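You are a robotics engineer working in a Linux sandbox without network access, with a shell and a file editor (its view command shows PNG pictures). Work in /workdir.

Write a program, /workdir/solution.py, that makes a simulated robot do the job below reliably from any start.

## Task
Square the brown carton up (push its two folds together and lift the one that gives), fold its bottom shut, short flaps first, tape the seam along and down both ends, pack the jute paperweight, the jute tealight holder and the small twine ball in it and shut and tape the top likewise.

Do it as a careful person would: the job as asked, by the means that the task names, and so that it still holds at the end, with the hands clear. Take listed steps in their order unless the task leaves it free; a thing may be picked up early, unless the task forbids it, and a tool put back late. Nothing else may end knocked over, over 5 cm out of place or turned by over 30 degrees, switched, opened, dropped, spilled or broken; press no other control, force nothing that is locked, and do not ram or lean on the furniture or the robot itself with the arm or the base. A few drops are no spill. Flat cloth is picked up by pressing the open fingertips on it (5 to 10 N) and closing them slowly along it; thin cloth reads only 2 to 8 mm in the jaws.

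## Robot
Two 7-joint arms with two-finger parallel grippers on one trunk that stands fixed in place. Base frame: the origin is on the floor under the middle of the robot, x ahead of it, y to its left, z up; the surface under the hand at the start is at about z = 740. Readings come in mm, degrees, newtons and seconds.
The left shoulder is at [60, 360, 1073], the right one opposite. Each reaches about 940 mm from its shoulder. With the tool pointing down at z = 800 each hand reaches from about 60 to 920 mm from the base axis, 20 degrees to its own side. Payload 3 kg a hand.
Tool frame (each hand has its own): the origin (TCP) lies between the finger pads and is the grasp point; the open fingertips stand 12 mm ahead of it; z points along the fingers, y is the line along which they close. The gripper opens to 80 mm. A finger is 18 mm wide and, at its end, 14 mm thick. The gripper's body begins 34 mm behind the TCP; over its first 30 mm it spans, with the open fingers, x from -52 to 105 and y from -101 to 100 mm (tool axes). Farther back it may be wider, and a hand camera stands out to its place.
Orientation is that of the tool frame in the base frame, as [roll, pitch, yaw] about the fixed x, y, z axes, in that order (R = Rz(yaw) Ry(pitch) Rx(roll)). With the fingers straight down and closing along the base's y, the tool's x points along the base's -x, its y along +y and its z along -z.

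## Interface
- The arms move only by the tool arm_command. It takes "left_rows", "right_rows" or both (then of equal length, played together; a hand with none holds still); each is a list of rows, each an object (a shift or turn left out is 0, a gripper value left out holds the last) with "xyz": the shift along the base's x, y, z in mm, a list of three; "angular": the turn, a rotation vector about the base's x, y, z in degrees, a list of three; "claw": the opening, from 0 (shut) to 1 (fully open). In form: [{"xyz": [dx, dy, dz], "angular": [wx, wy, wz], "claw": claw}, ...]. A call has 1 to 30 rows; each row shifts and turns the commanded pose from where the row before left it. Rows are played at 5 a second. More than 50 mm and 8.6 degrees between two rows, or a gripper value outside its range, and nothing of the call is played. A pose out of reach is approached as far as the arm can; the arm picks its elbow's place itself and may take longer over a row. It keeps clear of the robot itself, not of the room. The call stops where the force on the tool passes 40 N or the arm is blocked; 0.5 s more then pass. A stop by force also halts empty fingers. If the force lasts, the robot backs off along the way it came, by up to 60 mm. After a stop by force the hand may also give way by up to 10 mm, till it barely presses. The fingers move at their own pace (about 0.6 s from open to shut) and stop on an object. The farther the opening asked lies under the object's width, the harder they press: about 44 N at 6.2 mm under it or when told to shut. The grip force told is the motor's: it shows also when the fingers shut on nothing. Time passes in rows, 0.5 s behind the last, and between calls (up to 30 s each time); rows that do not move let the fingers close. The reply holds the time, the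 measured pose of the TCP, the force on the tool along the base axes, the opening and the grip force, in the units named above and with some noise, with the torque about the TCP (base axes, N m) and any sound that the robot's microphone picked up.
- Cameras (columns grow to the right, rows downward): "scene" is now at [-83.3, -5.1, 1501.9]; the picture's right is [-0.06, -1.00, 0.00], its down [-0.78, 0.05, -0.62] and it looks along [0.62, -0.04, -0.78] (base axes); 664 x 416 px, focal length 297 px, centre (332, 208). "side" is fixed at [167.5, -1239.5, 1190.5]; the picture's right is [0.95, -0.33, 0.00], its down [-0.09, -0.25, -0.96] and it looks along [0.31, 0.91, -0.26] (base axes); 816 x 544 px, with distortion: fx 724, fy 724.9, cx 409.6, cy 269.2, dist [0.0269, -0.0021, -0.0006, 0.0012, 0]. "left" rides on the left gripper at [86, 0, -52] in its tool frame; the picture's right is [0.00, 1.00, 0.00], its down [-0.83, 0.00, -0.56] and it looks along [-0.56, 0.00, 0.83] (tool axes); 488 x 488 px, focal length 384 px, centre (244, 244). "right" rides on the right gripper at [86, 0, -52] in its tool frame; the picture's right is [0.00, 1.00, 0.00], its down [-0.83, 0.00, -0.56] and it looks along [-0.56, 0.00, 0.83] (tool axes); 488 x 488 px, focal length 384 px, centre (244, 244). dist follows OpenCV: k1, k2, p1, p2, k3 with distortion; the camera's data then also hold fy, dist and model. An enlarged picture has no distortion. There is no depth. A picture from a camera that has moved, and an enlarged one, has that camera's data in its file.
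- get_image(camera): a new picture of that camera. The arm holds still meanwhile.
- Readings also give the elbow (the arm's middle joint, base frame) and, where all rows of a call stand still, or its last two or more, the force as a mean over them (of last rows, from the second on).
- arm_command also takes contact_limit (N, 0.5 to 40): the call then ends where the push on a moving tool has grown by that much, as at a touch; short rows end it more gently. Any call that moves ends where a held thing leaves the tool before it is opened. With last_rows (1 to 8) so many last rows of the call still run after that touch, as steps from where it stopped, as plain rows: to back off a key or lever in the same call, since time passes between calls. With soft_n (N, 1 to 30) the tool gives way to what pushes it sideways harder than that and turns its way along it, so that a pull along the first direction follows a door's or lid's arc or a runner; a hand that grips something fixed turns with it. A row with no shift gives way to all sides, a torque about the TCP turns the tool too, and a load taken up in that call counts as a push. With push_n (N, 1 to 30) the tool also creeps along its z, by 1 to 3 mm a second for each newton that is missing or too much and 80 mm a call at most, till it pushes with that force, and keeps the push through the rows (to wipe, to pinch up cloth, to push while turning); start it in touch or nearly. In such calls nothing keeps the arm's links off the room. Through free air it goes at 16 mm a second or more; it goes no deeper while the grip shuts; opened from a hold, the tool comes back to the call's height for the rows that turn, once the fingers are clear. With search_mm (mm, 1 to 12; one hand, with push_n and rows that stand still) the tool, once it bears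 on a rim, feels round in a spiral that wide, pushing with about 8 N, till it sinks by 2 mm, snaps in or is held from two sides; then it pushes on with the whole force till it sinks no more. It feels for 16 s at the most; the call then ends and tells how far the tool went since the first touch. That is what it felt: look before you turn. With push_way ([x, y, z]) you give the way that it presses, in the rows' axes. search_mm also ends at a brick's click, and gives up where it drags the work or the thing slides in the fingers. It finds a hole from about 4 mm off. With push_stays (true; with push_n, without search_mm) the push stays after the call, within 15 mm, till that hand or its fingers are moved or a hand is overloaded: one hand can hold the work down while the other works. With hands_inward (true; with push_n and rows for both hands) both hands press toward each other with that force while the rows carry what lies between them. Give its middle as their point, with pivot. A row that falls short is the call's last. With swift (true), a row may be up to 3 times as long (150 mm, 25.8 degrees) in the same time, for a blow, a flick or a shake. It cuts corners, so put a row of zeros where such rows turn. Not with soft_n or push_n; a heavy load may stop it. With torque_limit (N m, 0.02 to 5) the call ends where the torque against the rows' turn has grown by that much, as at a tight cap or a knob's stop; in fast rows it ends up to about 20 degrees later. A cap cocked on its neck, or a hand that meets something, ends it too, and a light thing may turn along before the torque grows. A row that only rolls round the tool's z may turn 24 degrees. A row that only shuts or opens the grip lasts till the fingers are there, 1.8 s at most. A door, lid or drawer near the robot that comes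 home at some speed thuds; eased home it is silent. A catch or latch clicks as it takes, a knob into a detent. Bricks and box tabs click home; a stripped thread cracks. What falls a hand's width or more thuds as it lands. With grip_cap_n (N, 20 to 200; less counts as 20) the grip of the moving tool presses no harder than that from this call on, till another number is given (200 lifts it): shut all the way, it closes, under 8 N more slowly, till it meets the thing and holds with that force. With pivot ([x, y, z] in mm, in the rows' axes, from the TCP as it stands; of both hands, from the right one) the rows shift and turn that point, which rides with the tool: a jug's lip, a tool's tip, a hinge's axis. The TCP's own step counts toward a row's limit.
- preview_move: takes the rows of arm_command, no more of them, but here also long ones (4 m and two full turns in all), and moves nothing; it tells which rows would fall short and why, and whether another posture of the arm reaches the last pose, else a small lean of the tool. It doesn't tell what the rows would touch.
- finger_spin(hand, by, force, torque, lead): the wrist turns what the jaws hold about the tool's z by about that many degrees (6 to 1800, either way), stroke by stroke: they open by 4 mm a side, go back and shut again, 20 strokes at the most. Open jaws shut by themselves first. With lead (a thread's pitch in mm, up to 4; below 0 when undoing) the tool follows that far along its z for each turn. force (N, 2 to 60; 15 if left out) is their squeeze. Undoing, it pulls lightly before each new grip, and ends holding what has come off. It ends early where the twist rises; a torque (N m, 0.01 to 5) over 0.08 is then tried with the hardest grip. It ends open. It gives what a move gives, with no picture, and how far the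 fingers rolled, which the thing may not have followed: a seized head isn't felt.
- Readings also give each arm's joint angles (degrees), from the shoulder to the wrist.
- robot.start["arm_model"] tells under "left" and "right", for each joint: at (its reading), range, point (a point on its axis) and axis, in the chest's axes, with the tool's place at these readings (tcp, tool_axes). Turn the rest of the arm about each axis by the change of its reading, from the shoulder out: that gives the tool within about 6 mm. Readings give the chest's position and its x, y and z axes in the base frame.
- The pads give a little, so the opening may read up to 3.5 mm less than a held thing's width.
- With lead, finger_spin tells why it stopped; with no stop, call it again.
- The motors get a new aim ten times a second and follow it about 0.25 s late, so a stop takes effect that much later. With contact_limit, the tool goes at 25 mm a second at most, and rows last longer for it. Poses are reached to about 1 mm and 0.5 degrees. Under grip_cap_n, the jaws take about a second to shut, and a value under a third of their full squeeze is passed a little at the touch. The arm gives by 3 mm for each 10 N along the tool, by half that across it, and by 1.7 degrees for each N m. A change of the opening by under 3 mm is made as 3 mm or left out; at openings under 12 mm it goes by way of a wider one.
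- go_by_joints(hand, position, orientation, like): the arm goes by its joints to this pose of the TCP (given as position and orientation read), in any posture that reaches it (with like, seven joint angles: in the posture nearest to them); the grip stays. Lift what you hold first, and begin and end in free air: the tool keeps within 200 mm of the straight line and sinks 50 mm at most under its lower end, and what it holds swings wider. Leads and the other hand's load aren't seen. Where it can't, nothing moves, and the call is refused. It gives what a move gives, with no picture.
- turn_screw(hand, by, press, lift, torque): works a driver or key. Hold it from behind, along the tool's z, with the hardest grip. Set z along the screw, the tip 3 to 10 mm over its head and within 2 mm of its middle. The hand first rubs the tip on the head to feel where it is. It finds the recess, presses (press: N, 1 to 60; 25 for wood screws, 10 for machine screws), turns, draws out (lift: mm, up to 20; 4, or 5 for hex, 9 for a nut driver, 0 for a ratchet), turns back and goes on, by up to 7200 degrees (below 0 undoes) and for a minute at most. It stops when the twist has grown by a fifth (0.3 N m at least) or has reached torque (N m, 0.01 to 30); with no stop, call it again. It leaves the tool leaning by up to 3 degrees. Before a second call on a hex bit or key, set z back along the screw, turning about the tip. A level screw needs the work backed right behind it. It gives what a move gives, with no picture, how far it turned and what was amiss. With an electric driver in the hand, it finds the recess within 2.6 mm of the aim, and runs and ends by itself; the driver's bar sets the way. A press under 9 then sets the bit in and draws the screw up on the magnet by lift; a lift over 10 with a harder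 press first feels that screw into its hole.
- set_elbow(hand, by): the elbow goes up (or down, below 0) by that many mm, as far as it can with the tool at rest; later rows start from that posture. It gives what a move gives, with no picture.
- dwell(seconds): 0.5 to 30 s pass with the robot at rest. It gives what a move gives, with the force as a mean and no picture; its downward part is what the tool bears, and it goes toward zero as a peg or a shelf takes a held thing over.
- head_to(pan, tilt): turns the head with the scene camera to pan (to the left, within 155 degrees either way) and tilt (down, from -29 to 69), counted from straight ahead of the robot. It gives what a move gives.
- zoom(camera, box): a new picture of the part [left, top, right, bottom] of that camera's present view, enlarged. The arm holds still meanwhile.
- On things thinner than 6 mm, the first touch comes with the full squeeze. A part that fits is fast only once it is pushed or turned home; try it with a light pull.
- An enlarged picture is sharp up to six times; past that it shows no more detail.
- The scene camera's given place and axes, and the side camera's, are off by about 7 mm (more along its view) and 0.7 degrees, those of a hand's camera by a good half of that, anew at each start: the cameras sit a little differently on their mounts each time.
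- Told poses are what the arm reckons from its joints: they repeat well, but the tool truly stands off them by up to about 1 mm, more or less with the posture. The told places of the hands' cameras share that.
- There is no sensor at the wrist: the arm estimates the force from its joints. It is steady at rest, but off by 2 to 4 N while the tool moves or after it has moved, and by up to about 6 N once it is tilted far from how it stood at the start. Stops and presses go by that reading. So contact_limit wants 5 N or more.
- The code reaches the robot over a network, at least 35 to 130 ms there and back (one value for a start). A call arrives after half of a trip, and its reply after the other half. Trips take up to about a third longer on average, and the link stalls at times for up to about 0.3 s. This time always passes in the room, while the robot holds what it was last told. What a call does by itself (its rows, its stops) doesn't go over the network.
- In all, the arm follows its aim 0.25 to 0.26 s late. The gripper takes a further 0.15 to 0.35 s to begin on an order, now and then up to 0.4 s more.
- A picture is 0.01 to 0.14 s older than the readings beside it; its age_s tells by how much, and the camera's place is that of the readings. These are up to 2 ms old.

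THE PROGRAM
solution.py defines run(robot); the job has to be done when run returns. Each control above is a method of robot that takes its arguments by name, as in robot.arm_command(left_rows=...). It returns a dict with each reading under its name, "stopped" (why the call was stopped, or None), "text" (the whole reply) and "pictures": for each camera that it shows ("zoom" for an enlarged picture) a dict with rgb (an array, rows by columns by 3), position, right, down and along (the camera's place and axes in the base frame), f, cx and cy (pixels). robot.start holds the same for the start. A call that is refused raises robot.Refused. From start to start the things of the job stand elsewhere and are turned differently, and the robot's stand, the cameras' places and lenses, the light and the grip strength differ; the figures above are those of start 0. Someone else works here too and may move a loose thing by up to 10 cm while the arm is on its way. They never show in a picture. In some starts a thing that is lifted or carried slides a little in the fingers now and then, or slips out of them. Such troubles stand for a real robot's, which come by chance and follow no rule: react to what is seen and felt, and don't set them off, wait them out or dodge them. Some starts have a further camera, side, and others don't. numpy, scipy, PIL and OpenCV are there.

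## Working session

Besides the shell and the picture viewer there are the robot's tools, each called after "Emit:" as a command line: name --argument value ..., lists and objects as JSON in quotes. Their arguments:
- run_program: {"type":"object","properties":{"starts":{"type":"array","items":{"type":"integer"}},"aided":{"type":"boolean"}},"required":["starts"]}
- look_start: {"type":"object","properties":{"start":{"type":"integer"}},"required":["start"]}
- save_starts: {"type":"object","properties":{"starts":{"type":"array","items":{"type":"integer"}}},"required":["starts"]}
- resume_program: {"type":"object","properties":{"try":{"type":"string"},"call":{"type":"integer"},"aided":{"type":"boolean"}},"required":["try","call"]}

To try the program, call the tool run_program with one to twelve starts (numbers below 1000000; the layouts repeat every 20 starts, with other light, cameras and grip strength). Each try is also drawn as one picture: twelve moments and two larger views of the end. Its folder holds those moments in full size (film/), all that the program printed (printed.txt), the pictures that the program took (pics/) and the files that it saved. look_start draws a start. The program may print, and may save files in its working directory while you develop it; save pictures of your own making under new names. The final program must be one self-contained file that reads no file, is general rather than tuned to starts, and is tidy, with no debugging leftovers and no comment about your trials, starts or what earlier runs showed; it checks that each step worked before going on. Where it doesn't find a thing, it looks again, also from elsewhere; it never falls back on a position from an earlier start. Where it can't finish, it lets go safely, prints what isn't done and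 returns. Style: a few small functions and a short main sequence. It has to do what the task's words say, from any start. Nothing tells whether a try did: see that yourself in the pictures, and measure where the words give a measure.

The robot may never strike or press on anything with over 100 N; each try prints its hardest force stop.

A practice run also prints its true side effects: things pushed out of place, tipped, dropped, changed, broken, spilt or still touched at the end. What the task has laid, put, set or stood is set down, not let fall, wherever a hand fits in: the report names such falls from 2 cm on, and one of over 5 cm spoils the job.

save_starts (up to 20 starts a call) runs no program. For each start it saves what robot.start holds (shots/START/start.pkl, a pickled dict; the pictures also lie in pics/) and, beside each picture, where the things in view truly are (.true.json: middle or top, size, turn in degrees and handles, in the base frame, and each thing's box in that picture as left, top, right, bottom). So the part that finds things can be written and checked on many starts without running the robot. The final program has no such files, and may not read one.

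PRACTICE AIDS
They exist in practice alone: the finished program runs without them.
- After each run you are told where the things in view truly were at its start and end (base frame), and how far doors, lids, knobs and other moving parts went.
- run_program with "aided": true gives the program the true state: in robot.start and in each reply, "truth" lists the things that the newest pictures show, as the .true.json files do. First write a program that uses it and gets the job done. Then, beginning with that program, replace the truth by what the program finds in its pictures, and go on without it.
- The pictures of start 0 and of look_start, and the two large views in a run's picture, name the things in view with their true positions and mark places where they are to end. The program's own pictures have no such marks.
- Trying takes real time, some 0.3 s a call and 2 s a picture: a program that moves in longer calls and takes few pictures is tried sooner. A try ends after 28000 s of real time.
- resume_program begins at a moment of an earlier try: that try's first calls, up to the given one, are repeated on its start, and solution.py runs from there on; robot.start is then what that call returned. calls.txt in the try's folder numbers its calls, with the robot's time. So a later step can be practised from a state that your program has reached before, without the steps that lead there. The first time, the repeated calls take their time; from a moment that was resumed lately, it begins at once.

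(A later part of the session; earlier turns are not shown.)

```bash
cd /workdir; cat final/c_steps.py | head -520
```

```text
# ---------------------------------------------------------------- squaring the carton up

def fold_finger(side, u, height, slant, deeper=0):
    """Fingers whose inner sides touch a fold of the flat carton, leaning outwards by `slant`."""
    along, inward = lean(-Z, -side * X, slant), lean(-side * X, Z, slant)
    return tool(vec(u, 0, height) + (deeper - TIP) * along - 9 * inward, along, -X)


def on_folds(flat, angle, tilt, corner, left_slant, right_slant, overlap):
    """Both hands on the folds of a tube opened by `angle`, tilted on its lower right `corner`."""
    left = vec(corner, 0, 3) - LONG * lean(X, Z, -tilt)
    right = vec(corner, 0, 3) + SHORT * lean(X, Z, angle - tilt)
    return {LEFT: flat @ fold_finger(-1, left[0], left[2] + 3, left_slant, 3),
            RIGHT: flat @ fold_finger(1, right[0], right[2] + 1, right_slant, overlap)}


OPENING = [(20, 0, 128, 3, 5, 7), (30, 2, 138, 8, 8, 7), (45, 7, 158, 15, 11, 7), (60, 15, 180, 20, 15, 7),
           (75, 20, 190, 22, 15, 7), (90, 25, 200, 25, 15, 7), (105, 30, 200, 30, 15, 7), (122, 35, 200, 39, 15, 7)]
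EASING = [(112, 26, 200, 35, 13, 14), (105, 20, 200, 32, 10, 18), (98, 14, 200, 30, 6, 20), (91, 8, 200, 27, 3, 20),
          (84, 3, 200, 24, 0, 20), (78, 1.5, 200, 20, 0, 20), (68, 1.5, 200, 20, 0, 20)]
STANDING_JOINTS = [40, 10, 40, 124, -80, 75, -60]


def slide_clear(arms, eyes):
    """Press the carton flat and slide it under the fingertips till both its folds can be reached."""
    def pressing(side, height):
        return tool(vec(10 + 100 * side, 0, height + TIP), -Z, side * X)

    for _ in range(4):
        flat, goal = eyes.flat() if eyes.angle < 5 else eyes.carton, eyes.flat_place
        move, turn = step_between(flat @ shift(85), goal @ shift(85))
        if eyes.angle < 5 and abs(move[0]) < 15 and abs(move[1]) < 12 and abs(turn[2]) < 3:
            return flat
        arms.move(both(flat, pressing, 260), both(flat, pressing, 60), jaws=60, exact=False)
        arms.move(both(flat, pressing, 20), contact_limit=12, exact=False)
        arms.settle()
        for hand in HANDS:
            arms.press(hand, -Z, 3, reach=70)
        path = [blend(flat, goal, share) @ np.linalg.inv(flat) for share in np.linspace(0, 1, 7)[1:]]
        arms.move(*({hand: moved @ arms.aim[hand] for hand in HANDS} for moved in path), step=8, turn=2)
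        arms.rise(60, *HANDS)
        arms.park(LEFT)
        arms.rise(240, RIGHT)
        eyes.carton, eyes.angle = goal, 2
    raise Trouble("the flat carton did not slide clear")


def crack_open(arms, flat):
    """Push the folds of the flat carton together and lift the right one, which gives."""
    def at_folds(height):
        return {LEFT: flat @ fold_finger(-1, -128, height + 1, -5), RIGHT: flat @ fold_finger(1, 297, height + 2, 0)}

    def squeeze(force, lift, rows):
        arms.move({LEFT: arms.aim[LEFT], RIGHT: shift(z=lift) @ arms.aim[RIGHT]},
                  step=lift / rows + 0.001, hands_inward=True, push_n=force)

    arms.move(at_folds(240), jaws=64)
    arms.move(at_folds(70))
    arms.settle()
    require(not arms.move(at_folds(0), contact_limit=10), "something was in the way at the folds")
    for force in (12, 18, 22, 26, 30, 30):
        squeeze(force, 3, 6)
    squeeze(20, 30, 10)


def follow_folds(arms, flat, stages, **pace):
    """Lead the folds through stages; a jolt that stops the arms once is gone through."""
    for stage in stages:
        try:
            arms.move(on_folds(flat, *stage), **pace)
        except Trouble:
            arms.move(on_folds(flat, *stage), **pace)


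def apart(hands, flat, gap, height):
    return {hand: rigid(SIDE[hand] * gap * flat[:3, 0] + height * Z) @ hands[hand] for hand in HANDS}


def square_up(arms, eyes):
    """Open the carton into a tube, bend its creases past square and turn its bottom to the left hand."""
    if eyes.angle > 5:
        eyes.lying()
    if eyes.angle > 55:
        return
    flat = slide_clear(arms, eyes)
    turned = place(flat[0, 3], eyes.flat_place[1, 3] - 200, TABLE, -105) @ shift(-200)
    eyes.carton, eyes.angle = flat @ shift(30), 45
    crack_open(arms, flat)
    follow_folds(arms, flat, OPENING, step=4, turn=2)
    arms.move(*(on_folds(blend(flat, turned, share), *OPENING[-1]) for share in (0.33, 0.67, 1)), step=6, turn=2)
    eyes.carton, eyes.angle = turned @ shift(115), 75
    arms.wait(8)
    follow_folds(arms, turned, EASING, step=8, turn=4)
    arms.move(apart(arms.aim, turned, 20, 50))
    arms.park(*HANDS)
    eyes.lying()
    require(eyes.angle > 55, "the carton did not open")


def push_left(arms, eyes):
    """The lying tube's pose, after pushing it to where the left hand can take it."""
    tube = eyes.lying()
    way = eyes.flat_place[1, 3] - 25 - tube[1, 3]
    if way < 35:
        return tube
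    start, end = on_folds(tube, eyes.angle, 0, 136, 0, 0, 24), on_folds(tube, 88, 0, 120 - way, 0, 0, 24)
    arms.park(LEFT)
    arms.go(RIGHT, shift(z=120) @ start[RIGHT], start[RIGHT], jaws=64)
    arms.go(RIGHT, end[RIGHT], step=8)
    arms.go(RIGHT, apart(end, tube, 30, 40)[RIGHT])
    eyes.carton = tube @ shift(15 - way)
    return eyes.lying()


def stand_up(arms, eyes):
    """Take the lying tube by its left bottom flap and tip it on end, at the work place."""
    lying, wall, edge = push_left(arms, eyes), lean(X, Z, eyes.angle), shift(y=136)
    pinch = tool(vec(-121.5, -125, 2) + 95 * wall, lean(Y, -wall, 20), wall)
    clear, goal = lying @ pinch @ shift(z=-50), eyes.work @ shift(-85 * wall[0], -85 * wall[2], 0)
    arms.grip(40, LEFT)
    arms.swing(LEFT, shift(z=200) @ clear, STANDING_JOINTS)
    arms.go(LEFT, clear)
    require(not arms.go(LEFT, lying @ pinch, contact_limit=8), "the hand met the carton")
    arms.grip(0, LEFT)
    require(arms.width(LEFT) > 0.5, "the left bottom flap was missed")
    arms.go(LEFT, *(shift(z=18 * share) @ blend(lying @ edge, goal, share) @ spin(X, -90 * share)
                    @ np.linalg.inv(edge) @ pinch for share in np.linspace(0, 1, 19)[1:]), step=25)
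    arms.settle(LEFT)
    arms.press(LEFT, -Z, 2)
    arms.grip(32, LEFT)
    arms.rise(50, LEFT)
    arms.park(LEFT)
    eyes.carton = shift(z=RIM_BOTTOM - TABLE) @ eyes.work
    eyes.open_box(RIGHT, bend=30)


def flap_pinch(side, angle, height):
    """Fingers from above on a short flap of the standing tube."""
    return tool(vec(121.5 * side, 0, height), -Z, -lean(X, Y, angle))


def set_square(arms, eyes):
    """Take both short flaps and set the standing tube down square at the work place."""
    tube = eyes.open_box(RIGHT, bend=30)
    goal = shift(z=RIM_BOTTOM - TABLE) @ eyes.work
    arms.move(both(tube, flap_pinch, eyes.angle, 160), jaws=40)
    arms.move(both(tube, flap_pinch, eyes.angle, 62), step=20)
    arms.grip(0, *HANDS)
    require(min(map(arms.width, HANDS)) > 0.5, "a short flap was missed")
    arms.move(both(tube, flap_pinch, eyes.angle, 67), both(goal, flap_pinch, 90, 67),
              both(goal, flap_pinch, 90, 62), step=15, turn=4)
    arms.grip(32, *HANDS)
    arms.move(both(goal, flap_pinch, 90, 160))
    eyes.carton, eyes.angle = goal, 90
    eyes.open_box(bend=30)
    require(abs(eyes.angle - 90) < 9, "the carton is not square")
    eyes.angle = 90


# ---------------------------------------------------------------- folding the flaps

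def short_finger(side, u, height):
    """An open hand, straight down, with its inner fingertip `u` from the middle."""
    return tool(vec(side * (u + 47), 22, height + TIP), -Z, -Y)


def long_pinch(side, angle, back=0):
    """The left hand on the near long flap's corner or the right on the far one's, folded by `angle`."""
    flap = lean(Z, -side * Y, angle)
    along = lean(-flap, -side * X, 62)
    return tool(vec(108 * side, 87 * side, 0) + 66 * flap - back * along, along, side * flap - X)


def fingertips(point, along, camera):
    """A leaning hand whose lowest fingertip edge is at `point`."""
    return tool(point + 9 * np.hypot(*along[:2]) * Z - TIP * along, along, camera)


def fold_short_flaps(arms, box):
    """Bend both short flaps well past flat at once, so that they stay nearly shut."""
    def fingers(*path):
        return (both(box, short_finger, u, height) for u, height in path)

    arms.move(*fingers((150, 146)), jaws=80)
    arms.move(*fingers((145, 58)))
    arms.move(*fingers((128, 58), (110, 56), (90, 50), (76, 40), (68, 21), (66, -4), (68, -19), (74, -33)), step=8)
    arms.wait(10)
    arms.move(*fingers((66, -4), (66, 41)), step=15)
    arms.move(*fingers((120, 166)))


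def fold_long_flaps(arms, box, start):
    """Fold the long flaps in from the angle `start`; the near one leads, so as to keep the short ones down."""
    def holding(height, v=-26):
        return box @ fingertips(vec(0, v, height), lean(-Z, -Y, 30), -Y)

    def pinch(hand):
        arms.go(hand, box @ long_pinch(SIDE[hand], start), step=20)
        arms.grip(0, hand)
        require(arms.width(hand) > 0.5, "a long flap was missed")

    def fold(hand, first, last):
        arms.go(hand, *(box @ long_pinch(SIDE[hand], angle) for angle in np.linspace(first, last, 15)[1:]))

    arms.go(LEFT, box @ long_pinch(-1, start, 70), jaws=32 + start)
    arms.go(RIGHT, holding(130), jaws=80)
    arms.go(RIGHT, holding(30), holding(-6), step=20)
    pinch(LEFT)
    fold(LEFT, start, 38)
    arms.go(RIGHT, holding(30, -12), holding(140, 0), box @ short_finger(1, 150, 190))
    arms.go(RIGHT, box @ long_pinch(1, start, 70), jaws=32 + start)
    pinch(RIGHT)
    fold(LEFT, 38, 60)
    fold(RIGHT, start, 60)
    arms.move(*(both(box, long_pinch, angle) for angle in (65, 70, 75)))
    arms.wait(6)
    arms.move(*(both(box, long_pinch, angle) for angle in range(70, 44, -5)))
    arms.grip(16, *HANDS)
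    arms.move(both(box, long_pinch, 45, 50), both(shift(z=80) @ box, long_pinch, 45, 130))
    arms.park(RIGHT)


def set_creases(arms, box):
    """Keep both long flaps pressed shut for a while, so that they spring back less."""
    def straddling(height):
        return box @ fingertips(vec(-35, 0, height), lean(-Z, X, 20), -X)

    arms.go(LEFT, straddling(150), straddling(70), jaws=76)
    arms.go(LEFT, straddling(-3), step=8)
    arms.wait(10)
    arms.go(LEFT, straddling(130), step=20)


def shut(arms, eyes):
    """Fold the flaps in, short ones first; a second go takes the long ones as they stand."""
    if eyes.flaps is None:
        fold_short_flaps(arms, eyes.open_box())
        eyes.flaps = 0
    box = eyes.shut_box()
    if eyes.flaps < 35:
        start, eyes.flaps = eyes.flaps * (eyes.flaps > 12), 25
        fold_long_flaps(arms, box, start)
    eyes.flaps = 50
    set_creases(arms, box)
    eyes.shut_box()
    require(eyes.flaps > 38, "the long flaps stand up")


# ---------------------------------------------------------------- taping

GUN_GRIP = tool(2.5 * Z, lean(-Z, X, 19.5), -X)
ROLLER_IN_HAND = np.linalg.inv(GUN_GRIP) @ rigid(ROLLER)
STRIP = [(u, 0, 2) for u in range(10, 120, 20)] + [(END, 0, -depth) for depth in (12, 30, 50)]
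CROSSWISE_JOINTS, ASKEW_JOINTS = [55, 5, 10, 130, -95, 35, -145], [30, 20, 10, 115, 90, 28, -20]


def roller(u, height, slope, v=0):
    """The hand that has the gun's roller at (u, v, height), its handle `slope` over the seam."""
    x, y = lean(-X, -Z, slope), lean(-X, Z, 90 - slope)
    return rigid((u, v, height), np.column_stack([x, y, Y])) @ np.linalg.inv(ROLLER_IN_HAND)


def gun_route(box):
    """Two stages of the gun's way to the carton, well in from the table's edge: low down and turned, then up."""
    inwards = np.interp(box[0, 3], [440, 500, 520], [130, 60, 110])
    raised = shift(inwards, -230) @ box @ roller(0, 110, 62)
    return shift(0, -110, TABLE + 255 - raised[2, 3]) @ raised, raised


def near_flap_finger(angle, gap):
    """The open left hand astride the near crease, its upper pad on the flap, which is folded by `angle`."""
    pad = vec(-30, -86, gap + 1.5) + 38 * lean(Z, Y, angle)
    return tool(pad, lean(-Z, lean(Y, X, 18), 48), lean(X, -Y, 18)) @ shift(0, 40, -TIP)


def over(grip):
    """A pose above a grip on the gun, with the wrist neither too near the shoulder nor too far from it."""
    return shift(np.interp(span(RIGHT, grip), [725, 825], [60, -40]), 0, 150) @ grip


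def grasp_gun(arms, grip, width=22, force=200):
    """Take the gun from above where it is `width` wide."""
    arms.go(RIGHT, over(grip), shift(z=45) @ grip, jaws=width + 22)
    require(not arms.go(RIGHT, shift(z=4) @ grip, contact_limit=10), "the hand met the gun")
    arms.go(RIGHT, grip)
    arms.grip(0, RIGHT, force=force)
    arms.wait()
    require(abs(arms.width(RIGHT) / width - 1) < 0.12, "the gun was missed")


def release_gun(arms):
    arms.grip(min(80, arms.width(RIGHT) + 22), RIGHT)
    arms.go(RIGHT, arms.aim[RIGHT] @ shift(z=-50))
    arms.park(RIGHT)


def drag_gun(arms, gun, home):
    """Drag the gun to its place and turn it, by a quarter at most, the way it lay there."""
    turn = np.clip(yaw_of(np.linalg.inv(gun) @ home), -90, 90)
    way = np.sign(np.cos(np.radians(yaw_of(gun) + turn / 2 - 20)))
    far = np.interp(max(span(RIGHT, gun), span(RIGHT, home)), [600, 800], [0, 1])
    slant = (45 if way > 0 else 20) * far - 20
    grip = tool(vec(-25 - 45 * far * (way > 0), 0, 2.5), lean(-Z, X, slant * gun[0, 0]), -way * X)
    grasp_gun(arms, gun @ grip)
    arms.go(RIGHT, shift(z=4) @ gun @ grip, place(*home[:3, 3] + 4 * Z, yaw_of(gun) + turn) @ grip, step=15, turn=5)
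    release_gun(arms)


def right_gun(arms, gun, home):
    """Lift the overturned gun by the end of its handle, so that it hangs, and lay it down on its other side."""
    def on_nose(frame, way, angle, tilt):
        return frame @ tool(vec(182, 0, 2.5) + 280 * lean(-X, Z, angle), lean(-Z, X, tilt), -way * X)

    goal = home @ place(50, 0, 0, -30)
    above = shift(z=50) @ on_nose(goal, -1, 75, 35)
    grasp_gun(arms, on_nose(gun, 1, 0, -15), force=20)
    arms.go(RIGHT, *(on_nose(gun, 1, angle, -15) for angle in range(10, 71, 10)), shift(z=50) @ on_nose(gun, 1, 75, 0),
            place(*above[:3, 3], 60) @ tool(0 * Z, -Z, -X), above)
    arms.go(RIGHT, *(on_nose(goal, -1, angle, angle / 2) for angle in range(70, -1, -10)), step=20)
    release_gun(arms)


def topple_gun(arms, gun, home):
    """Take the gun, which stands on edge, by its roll, bring it to its place and tip it over there."""
    grip, side = tool(vec(-18, 0, 58), lean(-Z, X, 10), -X), -np.sign(gun[0, 1] + gun[1, 1])
    goal, foot = rigid(carried(home, vec(120, -45, 6)), gun[:3, :3]), shift(0, 30 * side, -30)
    grasp_gun(arms, gun @ grip, width=55)
    arms.go(RIGHT, shift(z=6) @ gun @ grip, goal @ grip,
            goal @ foot @ spin(X, -45 * side) @ np.linalg.inv(foot) @ grip, step=15, turn=5)
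    release_gun(arms)


def gun_at_home(arms, eyes):
    """The gun's pose, after righting it within easy reach and bringing it back, if it has fallen or been moved."""
    for _ in range(6):
        gun, shape = eyes.gun()
        goal = eyes.gun_home if shape is GUN else shift(min(0, 570 - eyes.gun_home[0, 3])) @ eyes.gun_home
        move, turn = map(np.linalg.norm, step_between(gun, goal))
        if shape in ON_EDGE:
            topple_gun(arms, gun, goal)
        elif move > 35 or turn > 20:
            drag_gun(arms, gun, goal)
        elif shape is OVERTURNED:
            right_gun(arms, gun, goal)
        else:
            return gun
    raise Trouble("the gun did not get back to its place")


def hold_shut(arms, box):
    """Shut the near long flap with the left hand and bear on it, so that the carton stays put."""
    arms.grip(80, LEFT)
    arms.swing(LEFT, box @ near_flap_finger(48, 170), ASKEW_JOINTS if box[0, 0] < -0.4 else CROSSWISE_JOINTS)
    arms.go(LEFT, box @ near_flap_finger(48, 40))
    arms.settle(LEFT)
    arms.go(LEFT, *(box @ near_flap_finger(angle, 0) for angle in range(50, 91, 10)), step=10)
    arms.press(LEFT, -Z, 5.5, firm=True)


def lay_tape(arms, box):
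    """Roll up the left end, along the seam and down the right end, and cut the tape there."""
    def roll(*path, **options):
        arms.go(RIGHT, *(box @ roller(*stage) for stage in path), **options)

    def press(way, give):
        arms.settle(RIGHT)
        start = (np.linalg.inv(box) @ arms.aim[RIGHT] @ ROLLER_IN_HAND)[:3, 3]
        depth = arms.press(RIGHT, box[:3, :3] @ way, give, ROLLER_IN_HAND[:3, 3])
        return start + depth * way

    arms.go(RIGHT, *gun_route(box), exact=False)
    roll((20, 95, 80, 10), (-160, 80, 84, 10), (-165, 20, 84), (-150, -46, 84))
    arms.settle(RIGHT)
    roll((-143, -46, 84))
    arms.heard = ""
    u = press(X, 7.5)[0]
    for twist in range(0, 13, 3):       # a weak grip presses harder once the handle is twisted in it
        roll((u + 3.2 * twist, -46, 84 + twist), step=3, turn=1)
        if "rip" in arms.heard:
            break
    roll((u + 3.5 + 3.6 * twist, -4, 84 + 1.12 * twist), step=6)
    roll((-143, 10, 84), (-143, 75, 84, 10), (-104, 75, 84, 17), step=20)
    arms.settle(RIGHT)
    roll((-104, 45, 84, 9), (-104, 19, 84), step=8)
    height = 19 - arms.press(RIGHT, -Z, 3)
    roll((-90, height, 80), (118, height, 80), step=8)
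    roll((124, 20, 80), *((144, 20, slope) for slope in range(80, 13, -11)), (144, -5, 14), step=20)
    u = press(-X, 3)[0]
    roll((u, -46, 14), step=6)
    arms.heard = ""
    roll((u + 3, -46, 25), (u + 5, -46, 36), (u + 6, -46, 47))
    for depth in range(0, 20, 3):
        roll((u + 5 - depth, -46, 58))
        if "snap" in arms.heard:
            break
    roll((190, -46, 58), step=10)
    require("snap" in arms.heard, "the tape was not cut")


def put_gun_back(arms, box, grip):
    """Carry the gun over the carton's right end and lay it down at its place."""
    arms.settle(RIGHT)
    if arms.holds(RIGHT):
        arms.rise(max(0, box[2, 3] + 280 - arms.aim[RIGHT][2, 3]), RIGHT, exact=False)
        arms.go(RIGHT, *gun_route(box)[::-1], exact=False)
        arms.go(RIGHT, over(grip), shift(z=25) @ grip)
        arms.go(RIGHT, grip, contact_limit=12)
        arms.grip(44, RIGHT)
        arms.go(RIGHT, over(grip))
    arms.park(RIGHT)


def flank_finger(side, reach):
    """Open fingers along a long wall: the left hand's on the near one, the right's on the far one."""
    return fingertips(vec(20 * side - 10, side * (reach + 9), -35), lean(-Z, -side * Y, 10), side * Y)


def turn_to(arms, eyes, yaw):
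    """Turn the carton on the table between both hands, unless it already points that way."""
    box = eyes.shut_box()
    goal = shift(25 * (yaw < -90)) @ place(*eyes.work[:2, 3], box[2, 3], yaw)
    if abs(yaw_of(np.linalg.inv(goal) @ box)) < 20:
        return box
    arms.park(LEFT)
    above = shift(z=1080 - box[2, 3]) @ box
    arms.go(RIGHT, above @ tool(vec(250, 130, 0), -Z, X))
    arms.move(both(above, flank_finger, 130))
    arms.move(both(shift(z=70) @ box, flank_finger, 120), both(box, flank_finger, 110), jaws=80)
    arms.settle()
    arms.move(*(both(blend(box, goal, share), flank_finger, FLANK - 1.5) for share in np.linspace(0, 1, 13)),
              step=10, turn=4)
    arms.move(both(goal, flank_finger, 120), both(shift(z=70) @ goal, flank_finger, 130))
    arms.park(LEFT)
    arms.park(RIGHT)
    eyes.carton = goal
    return eyes.shut_box()


def tape(arms, eyes):
    """Tape the seam; a carton too far off for the gun to cross it is turned askew meanwhile."""
    box = turn_to(arms, eyes, np.interp(eyes.work[0, 3], [500, 505, 545, 585], [-90, -130, -147, -157]))
    grip = gun_at_home(arms, eyes) @ GUN_GRIP
    hold = box @ shift(np.clip(box[1, 3] + 240, -50, 0))        # keeps the left wrist off the right shoulder
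    grasp_gun(arms, grip)
    hold_shut(arms, hold)
    try:
        arms.go(RIGHT, over(grip))
        lay_tape(arms, box)
    finally:
        for _ in range(2):
            with suppress(Trouble):
                put_gun_back(arms, box, eyes.gun_home @ GUN_GRIP)
        arms.go(LEFT, hold @ near_flap_finger(90, 20), hold @ shift(-20, -40) @ near_flap_finger(90, 170))
        arms.park(LEFT)
        eyes.flaps = 70
    require(not arms.holds(RIGHT), "the gun was not put down")
    require(eyes.tape_on(turn_to(arms, eyes, -90), STRIP), "the tape has a gap")


# ---------------------------------------------------------------- turning the carton over

def end_finger(side, reach, height, roll):
    """Fingertips on an end wall; the camera is down at a roll of 180 and up at 0."""
    slant = 13 * np.cos(np.radians(roll))
    along, camera = lean(-side * X, -Z, slant), lean(Z, -side * X, slant)
    tips = tool(9 * abs(along[2]) * side * X - TIP * along, along, camera)
    return shift(side * reach, 0, height) @ spin(X, roll) @ tips


def turn_over(arms, eyes):
    """Take the carton between the fingertips of both hands and roll it upright."""
    start, goal = shift(z=TABLE - RIM_BOTTOM) @ eyes.shut_box(), eyes.work

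    def carrying(share):
        height = np.interp(share, [0, 0.15, 0.75, 1], [105, 185, 185, 94])
        return both(blend(start, goal, min(1, 2 * share)), end_finger, 119, height, 180 * (1 - share))

    arms.move(both(start, short_finger, 210, 320), jaws=40)
    arms.move(both(start, end_finger, 175, 200, 180), both(start, end_finger, 129, 140, 180),
              both(start, end_finger, 129, 105, 180))
    arms.settle()
    arms.move(carrying(0), step=4)
    arms.move(*map(carrying, np.linspace(0, 1, 21)[1:]), step=20)
    arms.move(both(goal, end_finger, 119, 86, 0), both(goal, end_finger, 135, 86, 0), step=4)
    arms.move(both(goal, end_finger, 175, 220, 0), both(goal, short_finger, 210, 320))
    arms.park(*HANDS)
    eyes.carton, eyes.flaps = shift(z=RIM_TOP - TABLE) @ goal, None
    tail = [(END, 0, TABLE - RIM_TOP + height) for height in (14, 32)]
    require(eyes.tape_on(eyes.open_box(), tail), "the taped bottom is not down")


# ---------------------------------------------------------------- packing

FLOOR = 748.0 - RIM_TOP
THINGS = {PAPERWEIGHT: -1, HOLDER: 1, BALL: -0.5}   # the end of the carton that each goes to
GRIP_HEIGHT = 28
HAND_OUTLINE = np.vstack(np.linspace([(-20, -100, -34), (20, -100, -34), (-52, 0, -62)],
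                                     [(-20, 100, -34), (20, 100, -34), (108, 0, -64)], 21))
ROUND_HOLDS = [spin(Z, turn) for turn in sorted(range(-75, 76, 5), key=abs)]
OBLONG_HOLDS = [place(x, y, 0, turn) for x in (0, 25) for y in (0, -5, 5) for turn in (0, -15, 15)]


def inside(u, height, roll=0):
    """The left hand in the open carton, `height` over its floor; the lean keeps the wrist off the flaps."""
    return shift(u, 21, FLOOR + height) @ spin(Y, -roll) @ tool(vec(0, 0, 0), lean(-Z, -Y, 5), -Y)


def room_beside(box, points):
    """How far the nearest of some points lies outside the carton's walls."""
    return (abs(carried(np.linalg.inv(box), points)[..., :2]) - (END, FLANK)).max(axis=-1).min()


def room_for(grip, box, others):
    """How far the open hand keeps off the carton, and the backs of its fingers off the other things."""
    fingers = carried(grip, block(18, 110, -TIP, TIP))[:, :2]
    gaps = [np.linalg.norm(fingers - other[:2, 3], axis=1).min() - 28 for other in others]
    return min(10, room_beside(box, carried(grip, HAND_OUTLINE)), *gaps)
```

```bash
cd /workdir; sed -n 520,600p final/c_steps.py; cat final/d_job.py final/z_main.py; cat final/a_core.py; diff dev/final_097/c_steps.py final/c_steps.py; ls dev
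```

```text
def grip_on(box, spot, holds, others):
    """The left hand on a thing, and its slant: it leans to reach far, and takes the first hold that has room."""
    least = np.interp(span(LEFT, spot), [750, 870], [-5, 30])
    grips = [(spot @ hold @ tool(GRIP_HEIGHT * Z, lean(-Z, X, slant), -X), slant)
             for slant in (least, max(least, 10), 30) for hold in holds]
    return max(grips, key=lambda grip: room_for(grip[0], box, others))


def draw_clear(arms, box, spot):
    """Draw the paperweight under the fingertips away from the carton's left end."""
    u = (np.linalg.inv(box) @ spot)[0, 3]
    hand = place(*spot[:3, 3], yaw_of(box)) @ tool(vec(min(8, -END - 44 - u), 0, 52), lean(-Z, X, 12), -X)
    arms.go(LEFT, shift(z=190) @ hand, hand, jaws=20)
    arms.settle(LEFT)
    arms.press(LEFT, -Z, 3)
    arms.go(LEFT, rigid((-END - 108 - u) * box[:3, 0]) @ arms.aim[LEFT], step=8)
    arms.rise(190, LEFT)


def pack(arms, eyes, thing):
    """Set a thing down in the carton, as near its end of it as the hand fits."""
    end, box = THINGS[thing], eyes.open_box()
    others = [eyes.thing(other) for other in list(THINGS)[list(THINGS).index(thing) + 1:]]
    spot = eyes.thing(thing)
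    if room_beside(box, spot[:3, 3]) < 0:
        return
    grip, slant = grip_on(box, spot, OBLONG_HOLDS if thing is PAPERWEIGHT else ROUND_HOLDS, others)
    if room_beside(box, carried(grip, HAND_OUTLINE)) < 0 and thing is PAPERWEIGHT:
        draw_clear(arms, box, spot)
        raise Trouble(f"the {thing.name} lay too near the carton")
    log("   grip", round(slant), round(yaw_of(np.linalg.inv(spot) @ grip @ spin(Z, 180))), round(room_for(grip, box, others)), (np.linalg.inv(spot) @ grip)[:2, 3])
    arms.go(LEFT, shift(z=200) @ grip, shift(z=130) @ grip, jaws=80)
    require(not arms.go(LEFT, grip, contact_limit=10), f"the hand met something beside the {thing.name}")
    arms.grip(0, LEFT, force=25)
    require(25 < arms.width(LEFT) < 70, f"the {thing.name} was missed")
    try:
        arms.go(LEFT, shift(z=210) @ grip, box @ inside(-180, 240), box @ inside(0, 240))
        arms.settle(LEFT)
        arms.go(LEFT, box @ inside(0, 60), box @ inside(20 * end, GRIP_HEIGHT + 11 + slant / 2), step=20)
        arms.press(LEFT, -Z, 2.5, firm=True)
        require(arms.width(LEFT) > 25, f"the {thing.name} slipped out")
    except Trouble:
        hand = arms.pose(LEFT)
        eyes.things[thing] = place(*hand[:2, 3], TABLE + 5, 0)
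        if np.any(abs((np.linalg.inv(box) @ hand)[:2, 3]) > (100, 65)):
            raise
    arms.grip(62, LEFT)
    arms.go(LEFT, box @ inside(18 * end, 62), box @ inside(0, 70), box @ inside(0, 260))


def push_aside(arms, eyes, thing):
    """Push a packed thing on to its end of the carton with the back of a finger."""
    box, end = eyes.carton, THINGS[thing]
    entry, roll = (-30, -13) if end > 0 else (26, 7)
    arms.go(LEFT, box @ inside(0, 260), box @ inside(0, 70), jaws=0)
    arms.go(LEFT, box @ inside(entry, 60, roll), box @ inside(entry, 42, roll),
            box @ inside(-19 * end, 28), box @ inside(2 * end, 28, min(0, 10 * end)), step=6, turn=3)
    arms.grip(80, LEFT)
    require(arms.width(LEFT) > 70, f"the {thing.name} did not make room")
    arms.grip(60, LEFT)
    arms.go(LEFT, box @ inside(0, 70), box @ inside(0, 260))


# ---------------------------------------------------------------- the job

STEPS = [("find the things", lambda arms, eyes: eyes.survey()),
         ("square the carton up", square_up), ("stand it on end", stand_up), ("set it square", set_square),
         ("fold its bottom shut", shut), ("tape its bottom", tape), ("put the gun back", gun_at_home),
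         ("turn the carton over", turn_over),
         ("pack the paperweight", partial(pack, thing=PAPERWEIGHT)),
         ("push it aside", partial(push_aside, thing=PAPERWEIGHT)),
         ("pack the tealight holder", partial(pack, thing=HOLDER)),
         ("push it aside", partial(push_aside, thing=HOLDER)),
         ("pack the twine ball", partial(pack, thing=BALL)),
         ("fold the top shut", shut), ("tape the top", tape), ("put the gun back", gun_at_home)]


def let_go(arms):
    """Set down what a hand holds, open the hands, draw them back and park them."""
    for hand in (RIGHT, LEFT):
        with suppress(Trouble):
            arms.settle(hand)
            if arms.holds(hand) and arms.aim[hand][2, 3] > TABLE + 45:
                arms.rise(TABLE + 30 - arms.aim[hand][2, 3], hand, contact_limit=8)
        with suppress(Trouble):
            arms.grip(min(80, arms.width(hand) + 16), hand)
            arms.go(hand, arms.aim[hand] @ shift(z=-30))
        with suppress(Trouble):
            arms.park(hand)


def attempt(arms, eyes, step):
    for _ in range(5):
        try:
            step(arms, eyes)
            return True
        except Trouble as trouble:
            print(f"Trouble: {trouble}.")
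            let_go(arms)
    return False


def run(robot):
    arms = Arms(robot)
    eyes = Eyes(arms)
    for number, (_, step) in enumerate(STEPS):
        if not attempt(arms, eyes, step):
            print("Not done:", ", ".join(name for name, _ in STEPS[number:]))
            return
    print("The carton is packed, shut and taped.")
"""Square a flat carton up, shut and tape its bottom, pack three things, shut and tape its top.

Poses are 4 x 4 matrices in mm. A carton's frame has x along its seam (to the robot's right),
y across it (away from the robot) and z up. The gun's has its origin where the handle is gripped,
x along the handle to the roller and z up when it lies on the table.
"""
from contextlib import suppress
from functools import partial

import cv2
import numpy as np
from scipy.optimize import least_squares
from scipy.spatial.transform import Rotation

X, Y, Z = np.eye(3)
LEFT, RIGHT = HANDS = ("left", "right")
SIDE = {LEFT: -1, RIGHT: 1}

TABLE = 740.0
LONG, SHORT, WALL, FLAP = 240.0, 170.0, 101.0, 85.0
END, FLANK = 123.5, 88.5                    # from the carton's middle to its outer faces
RIM_BOTTOM, RIM_TOP = 927.0, 843.5          # height of the long flaps' creases, on end and upright
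GUN_HEIGHT = TABLE + 30.5                   # of the gun's middle when it lies on the table
ROLLER = np.array([182.0, -33.0, 0.0])      # in the gun's frame
TIP = 12.0                                  # of the fingers, ahead of the TCP
SHOULDER = {LEFT: np.array([60.0, 360, 1073]), RIGHT: np.array([60.0, -360, 1073])}
WRIST, REACH = -207 * Z, 765.0              # in the tool's frame, and how far from the shoulder it may go


class Trouble(Exception):
    """A step did not go as it should."""


def require(condition, complaint):
    if not condition:
        raise Trouble(complaint)


# ---------------------------------------------------------------- geometry

def vec(*values):
    return np.array(values, float)


def unit(vector):
    return vector / np.linalg.norm(vector)


def lean(start, towards, degrees):
    """The direction `start`, turned by some degrees towards another at right angles to it."""
    return start * np.cos(np.radians(degrees)) + towards * np.sin(np.radians(degrees))


def rigid(point=(0, 0, 0), rotation=np.eye(3)):
    pose = np.eye(4)
    pose[:3, :3], pose[:3, 3] = rotation, point
    return pose


def shift(x=0, y=0, z=0):
    return rigid((x, y, z))


def spin(axis, degrees):
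    return rigid(rotation=Rotation.from_rotvec(axis * degrees, degrees=True).as_matrix())


def place(x, y, z, yaw):
    return shift(x, y, z) @ spin(Z, yaw)


def carried(pose, points):
    return points @ pose[:3, :3].T + pose[:3, 3]


def yaw_of(pose):
    return np.degrees(np.arctan2(pose[1, 0], pose[0, 0]))


def tool(point, along, camera):
    """A hand with its TCP at `point`, its fingers `along` and its camera towards `camera`."""
    camera = unit(camera - along * (camera @ along))
    return rigid(point, np.column_stack([camera, np.cross(along, camera), along]))


def step_between(start, end):
    """The shift and the rotation vector (degrees) from one pose to another."""
    turn = Rotation.from_matrix(end[:3, :3] @ start[:3, :3].T)
    return end[:3, 3] - start[:3, 3], turn.as_rotvec(degrees=True)


def blend(start, end, share):
    move, turn = step_between(start, end)
    return rigid(start[:3, 3] + move * share, spin(turn, share)[:3, :3] @ start[:3, :3])


def span(hand, pose):
    """How far a pose lies from a hand's shoulder, seen from above."""
    return np.linalg.norm(pose[:2, 3] - SHOULDER[hand][:2])


def both(frame, pose_of, *values, **named):
    """One pose for each hand, from a function of the hand's side."""
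    return {hand: frame @ pose_of(SIDE[hand], *values, **named) for hand in HANDS}


# ---------------------------------------------------------------- the arms

PARKED = {hand: tool(vec(350, -600 * SIDE[hand], 1080), -Z, -X) for hand in HANDS}
PARKED_JOINTS = [-13, -33, -25, 148, -15, 63, -27]


class Arms:
    """The robot, moved by absolute poses."""

    def __init__(self, robot):
        self.robot, self.readings, self.aim, self.heard = robot, dict(robot.start), {}, ""
        self.settle()

    def call(self, control, **arguments):
        try:
            reply = getattr(self.robot, control)(**arguments)
        except self.robot.Refused as refusal:
            raise Trouble(f"a move was refused ({refusal})") from None
        self.readings.update(reply)
        self.heard += reply["text"].partition("heard:")[2].partition("\n")[0]
        return reply

    def pose(self, hand):
        turn = Rotation.from_euler("xyz", self.readings[hand + "_orientation"], degrees=True)
        return rigid(self.readings[hand + "_position"], turn.as_matrix())

    def force(self, hand):
        return vec(*self.readings[hand + "_force"])

    def width(self, hand):
        return self.readings[hand + "_gripper_width"]

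    def holds(self, hand):
        return self.width(hand) > 15 and self.readings[hand + "_gripper_force"] > 8

    def wait(self, seconds=0.5):
        self.call("dwell", seconds=seconds)

    def settle(self, *hands):
        """Take the measured poses as the aims; only right for hands that touch nothing."""
        self.wait()
        self.aim.update({hand: self.pose(hand) for hand in hands or HANDS})

    def grip(self, opening, *hands, force=200):
        rows = {hand + "_rows": [{"claw": opening / 80}] for hand in hands}
        require(any(not self.call("arm_command", **rows, grip_cap_n=force)["stopped"] for _ in range(2)),
                "the jaws were stopped")

    def move(self, *stages, step=40, turn=7, jaws=None, exact=True, **options):
        """Go in straight lines through stages, each {hand: pose}, by `step` mm a row at most.

        Low over the table a hand sinks so slowly that it cannot strike hard.
        """
        aims, rows = dict(self.aim), []
        for stage in stages:
            steps = {hand: step_between(aims[hand], pose) for hand, pose in stage.items()}
            count = int(np.ceil(max(max(np.linalg.norm(move) / step, np.linalg.norm(by) / turn, 0.1,
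                                        -move[2] / 14 * (stage[hand][2, 3] < 1030))
                                    for hand, (move, by) in steps.items())))
            rows += [{hand: {"xyz": (move / count).tolist(), "angular": (by / count).tolist()}
                      for hand, (move, by) in steps.items()}] * count
            aims.update(stage)
        hands = [hand for hand in HANDS if any(hand in stage for stage in stages)]
        claw = {} if jaws is None else {"claw": jaws / 80}
        for first in range(0, len(rows), 30):
            played = {hand + "_rows": [{**row.get(hand, {}), **claw} for row in rows[first:first + 30]]
                      for hand in hands}
            stopped = self.call("arm_command", **played, **options)["stopped"]
            if stopped:
                break
        if stopped or "push_n" in options:
            aims.update({hand: self.pose(hand) for hand in hands})
        self.aim = aims
        require(not stopped or "contact_limit" in options, f"the arm was stopped ({stopped})")
        for hand in hands:
            move, by = map(np.linalg.norm, step_between(self.aim[hand], self.pose(hand)))
            require(move < 15 and by < 8 or not exact, f"the {hand} hand fell short")
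        return stopped

    def go(self, hand, *poses, **options):
        return self.move(*({hand: pose} for pose in poses), **options)

    def rise(self, height, *hands, **options):
        self.move({hand: shift(z=height) @ self.aim[hand] for hand in hands}, **options)

    def press(self, hand, way, give, point=(0, 0, 0), reach=32, firm=False):
        """Push along `way` till a point on the tool lags by `give` mm or, unless `firm`, lags no further.

        The arm's lag tells small forces better than the force reading does. Returns how far the aim went.
        """
        start, depth, lags = self.aim[hand], 0.0, [0, 0]
        while True:
            lags.append(way @ ((self.aim[hand] - self.pose(hand)) @ vec(*point, 1))[:3])
            if lags[-1] > give - 0.5 or give / 2 < lags[-1] < lags[-3] + 0.4 and not firm:
                return depth
            depth += give - lags[-1]
            require(depth < reach, f"the {hand} hand met nothing to press on")
            self.go(hand, *[rigid(way * depth) @ start] * 3, step=3)

    def swing(self, hand, pose, joints):
        """Go to a pose in free air, in the posture nearest to `joints`; where refused, come nearer first."""
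        angles = Rotation.from_matrix(pose[:3, :3]).as_euler("xyz", degrees=True)
        for turned in (0, 0, 0.5, 0.5):
            with suppress(Trouble):
                self.call("go_by_joints", hand=hand, position=pose[:3, 3].tolist(),
                          orientation=angles.tolist(), like=joints)
                self.aim[hand] = self.pose(hand)
                break
            nearer = np.maximum(blend(self.aim[hand], pose, 0.5)[:3, 3], (450, -np.inf, 1080))
            self.go(hand, rigid(nearer, blend(self.aim[hand], pose, turned)[:3, :3]), exact=False)
        self.go(hand, pose)

    def park(self, *hands):
        """Go straight up over everything on the table, then aside."""
        hands = [hand for hand in hands if np.linalg.norm(self.aim[hand] - PARKED[hand]) > 10]
        for hand in hands:
            self.rise(max(0, 1080 - self.aim[hand][2, 3]), hand, exact=False)
        for hand in hands:
            self.swing(hand, PARKED[hand], PARKED_JOINTS)
256d255
< LIFT = shift(60, 0, 150)        # up and outwards: straight up, the wrist comes too near the shoulder
265a265,271
> def gun_route(box):
>     """Two stages of the gun's way to the carton, well in from the table's edge: low down and turned, then up."""
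>     inwards = np.interp(box[0, 3], [440, 500, 520], [130, 60, 110])
>     raised = shift(inwards, -230) @ box @ roller(0, 110, 62)
>     return shift(0, -110, TABLE + 255 - raised[2, 3]) @ raised, raised
> 
> 
271a278,282
> def over(grip):
>     """A pose above a grip on the gun, with the wrist neither too near the shoulder nor too far from it."""
>     return shift(np.interp(span(RIGHT, grip), [725, 825], [60, -40]), 0, 150) @ grip
> 
> 
274c285
<     arms.go(RIGHT, LIFT @ grip, shift(z=45) @ grip, jaws=width + 22)
---
>     arms.go(RIGHT, over(grip), shift(z=45) @ grip, jaws=width + 22)
292c303,305
<     grip = tool(vec(-25, 0, 2.5), lean(-Z, -X, 20 * gun[0, 0]), -way * X)
---
>     far = np.interp(max(span(RIGHT, gun), span(RIGHT, home)), [600, 800], [0, 1])
>     slant = (45 if way > 0 else 20) * far - 20
>     grip = tool(vec(-25 - 45 * far * (way > 0), 0, 2.5), lean(-Z, X, slant * gun[0, 0]), -way * X)
323c336
<     """The gun's pose, after bringing it back to its place if it has fallen or been moved."""
---
>     """The gun's pose, after righting it within easy reach and bringing it back, if it has fallen or been moved."""
326c339,340
<         move, turn = map(np.linalg.norm, step_between(gun, eyes.gun_home))
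---
>         goal = eyes.gun_home if shape is GUN else shift(min(0, 570 - eyes.gun_home[0, 3])) @ eyes.gun_home
>         move, turn = map(np.linalg.norm, step_between(gun, goal))
328c342
<             topple_gun(arms, gun, eyes.gun_home)
---
>             topple_gun(arms, gun, goal)
330c344
<             drag_gun(arms, gun, eyes.gun_home)
---
>             drag_gun(arms, gun, goal)
332c346
<             right_gun(arms, gun, eyes.gun_home)
---
>             right_gun(arms, gun, goal)
359c373,374
<     roll((230, 120, 60), (60, 85, 80, 10), (-160, 80, 84, 10), (-165, 20, 84), (-150, -46, 84))
---
>     arms.go(RIGHT, *gun_route(box), exact=False)
>     roll((20, 95, 80, 10), (-160, 80, 84, 10), (-165, 20, 84), (-150, -46, 84))
392,393c407,408
<         arms.go(RIGHT, box @ roller(260, 110, 64), exact=False)
<         arms.go(RIGHT, LIFT @ grip, shift(z=25) @ grip)
---
>         arms.go(RIGHT, *gun_route(box)[::-1], exact=False)
>         arms.go(RIGHT, over(grip), shift(z=25) @ grip)
396c411
<         arms.go(RIGHT, LIFT @ grip)
---
>         arms.go(RIGHT, over(grip))
434c449
<         arms.go(RIGHT, LIFT @ grip)
---
>         arms.go(RIGHT, over(grip))
485a501,502
> ROUND_HOLDS = [spin(Z, turn) for turn in sorted(range(-75, 76, 5), key=abs)]
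> OBLONG_HOLDS = [place(x, y, 0, turn) for x in (0, 25) for y in (0, -5, 5) for turn in (0, -15, 15)]
498,503c515,527
< def grip_on(box, spot, turns):
<     """The left hand on a thing, and its slant: it leans to reach far, and turns and leans to keep off the carton."""
<     least = np.interp(np.linalg.norm(spot[:2, 3] - SHOULDER[LEFT][:2]), [750, 870], [-5, 30])
<     grips = [(spot @ spin(Z, turn) @ tool(GRIP_HEIGHT * Z, lean(-Z, X, slant), -X), slant)
<              for slant in (least, max(least, 10), 30) for turn in sorted(turns, key=abs)]
<     return max(grips, key=lambda grip: min(10, room_beside(box, carried(grip[0], HAND_OUTLINE))))
---
> def room_for(grip, box, others):
>     """How far the open hand keeps off the carton, and the backs of its fingers off the other things."""
>     fingers = carried(grip, block(18, 110, -TIP, TIP))[:, :2]
>     gaps = [np.linalg.norm(fingers - other[:2, 3], axis=1).min() - 28 for other in others]
>     return min(10, room_beside(box, carried(grip, HAND_OUTLINE)), *gaps)
> 
> 
> def grip_on(box, spot, holds, others):
>     """The left hand on a thing, and its slant: it leans to reach far, and takes the first hold that has room."""
>     least = np.interp(span(LEFT, spot), [750, 870], [-5, 30])
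>     grips = [(spot @ hold @ tool(GRIP_HEIGHT * Z, lean(-Z, X, slant), -X), slant)
>              for slant in (least, max(least, 10), 30) for hold in holds]
>     return max(grips, key=lambda grip: room_for(grip[0], box, others))
509c533
<     hand = place(*spot[:3, 3], yaw_of(box)) @ tool(vec(-15, 0, 52), lean(-Z, X, 12), -X)
---
>     hand = place(*spot[:3, 3], yaw_of(box)) @ tool(vec(min(8, -END - 44 - u), 0, 52), lean(-Z, X, 12), -X)
519c543,545
<     end, box, spot = THINGS[thing], eyes.open_box(), eyes.thing(thing)
---
>     end, box = THINGS[thing], eyes.open_box()
>     others = [eyes.thing(other) for other in list(THINGS)[list(THINGS).index(thing) + 1:]]
>     spot = eyes.thing(thing)
522c548
<     grip, slant = grip_on(box, spot, (0, -15, 15) if thing is PAPERWEIGHT else range(-75, 76, 5))
---
>     grip, slant = grip_on(box, spot, OBLONG_HOLDS if thing is PAPERWEIGHT else ROUND_HOLDS, others)
526c552
<     log("   grip", round(slant), round(yaw_of(np.linalg.inv(spot) @ grip @ spin(Z, 180))), round(room_beside(box, carried(grip, HAND_OUTLINE))))
---
>     log("   grip", round(slant), round(yaw_of(np.linalg.inv(spot) @ grip @ spin(Z, 180))), round(room_for(grip, box, others)), (np.linalg.inv(spot) @ grip)[:2, 3])
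e1.py
e10.py
e11.py
e12.py
e13.py
e14.py
e15.py
e16.py
e17.py
e18.py
e19.py
e2.py
e20.py
e21.py
e22.py
e23.py
e24.py
e25.py
e26.py
e27.py
e3.py
e4.py
e5.py
e6.py
e7.py
e8.py
e9.py
final_066
final_073
final_077
final_078
final_088
final_093
final_096
final_097
kin.py
lib.py
mk.sh
ops.py
sol_049.py
sol_065.py
```

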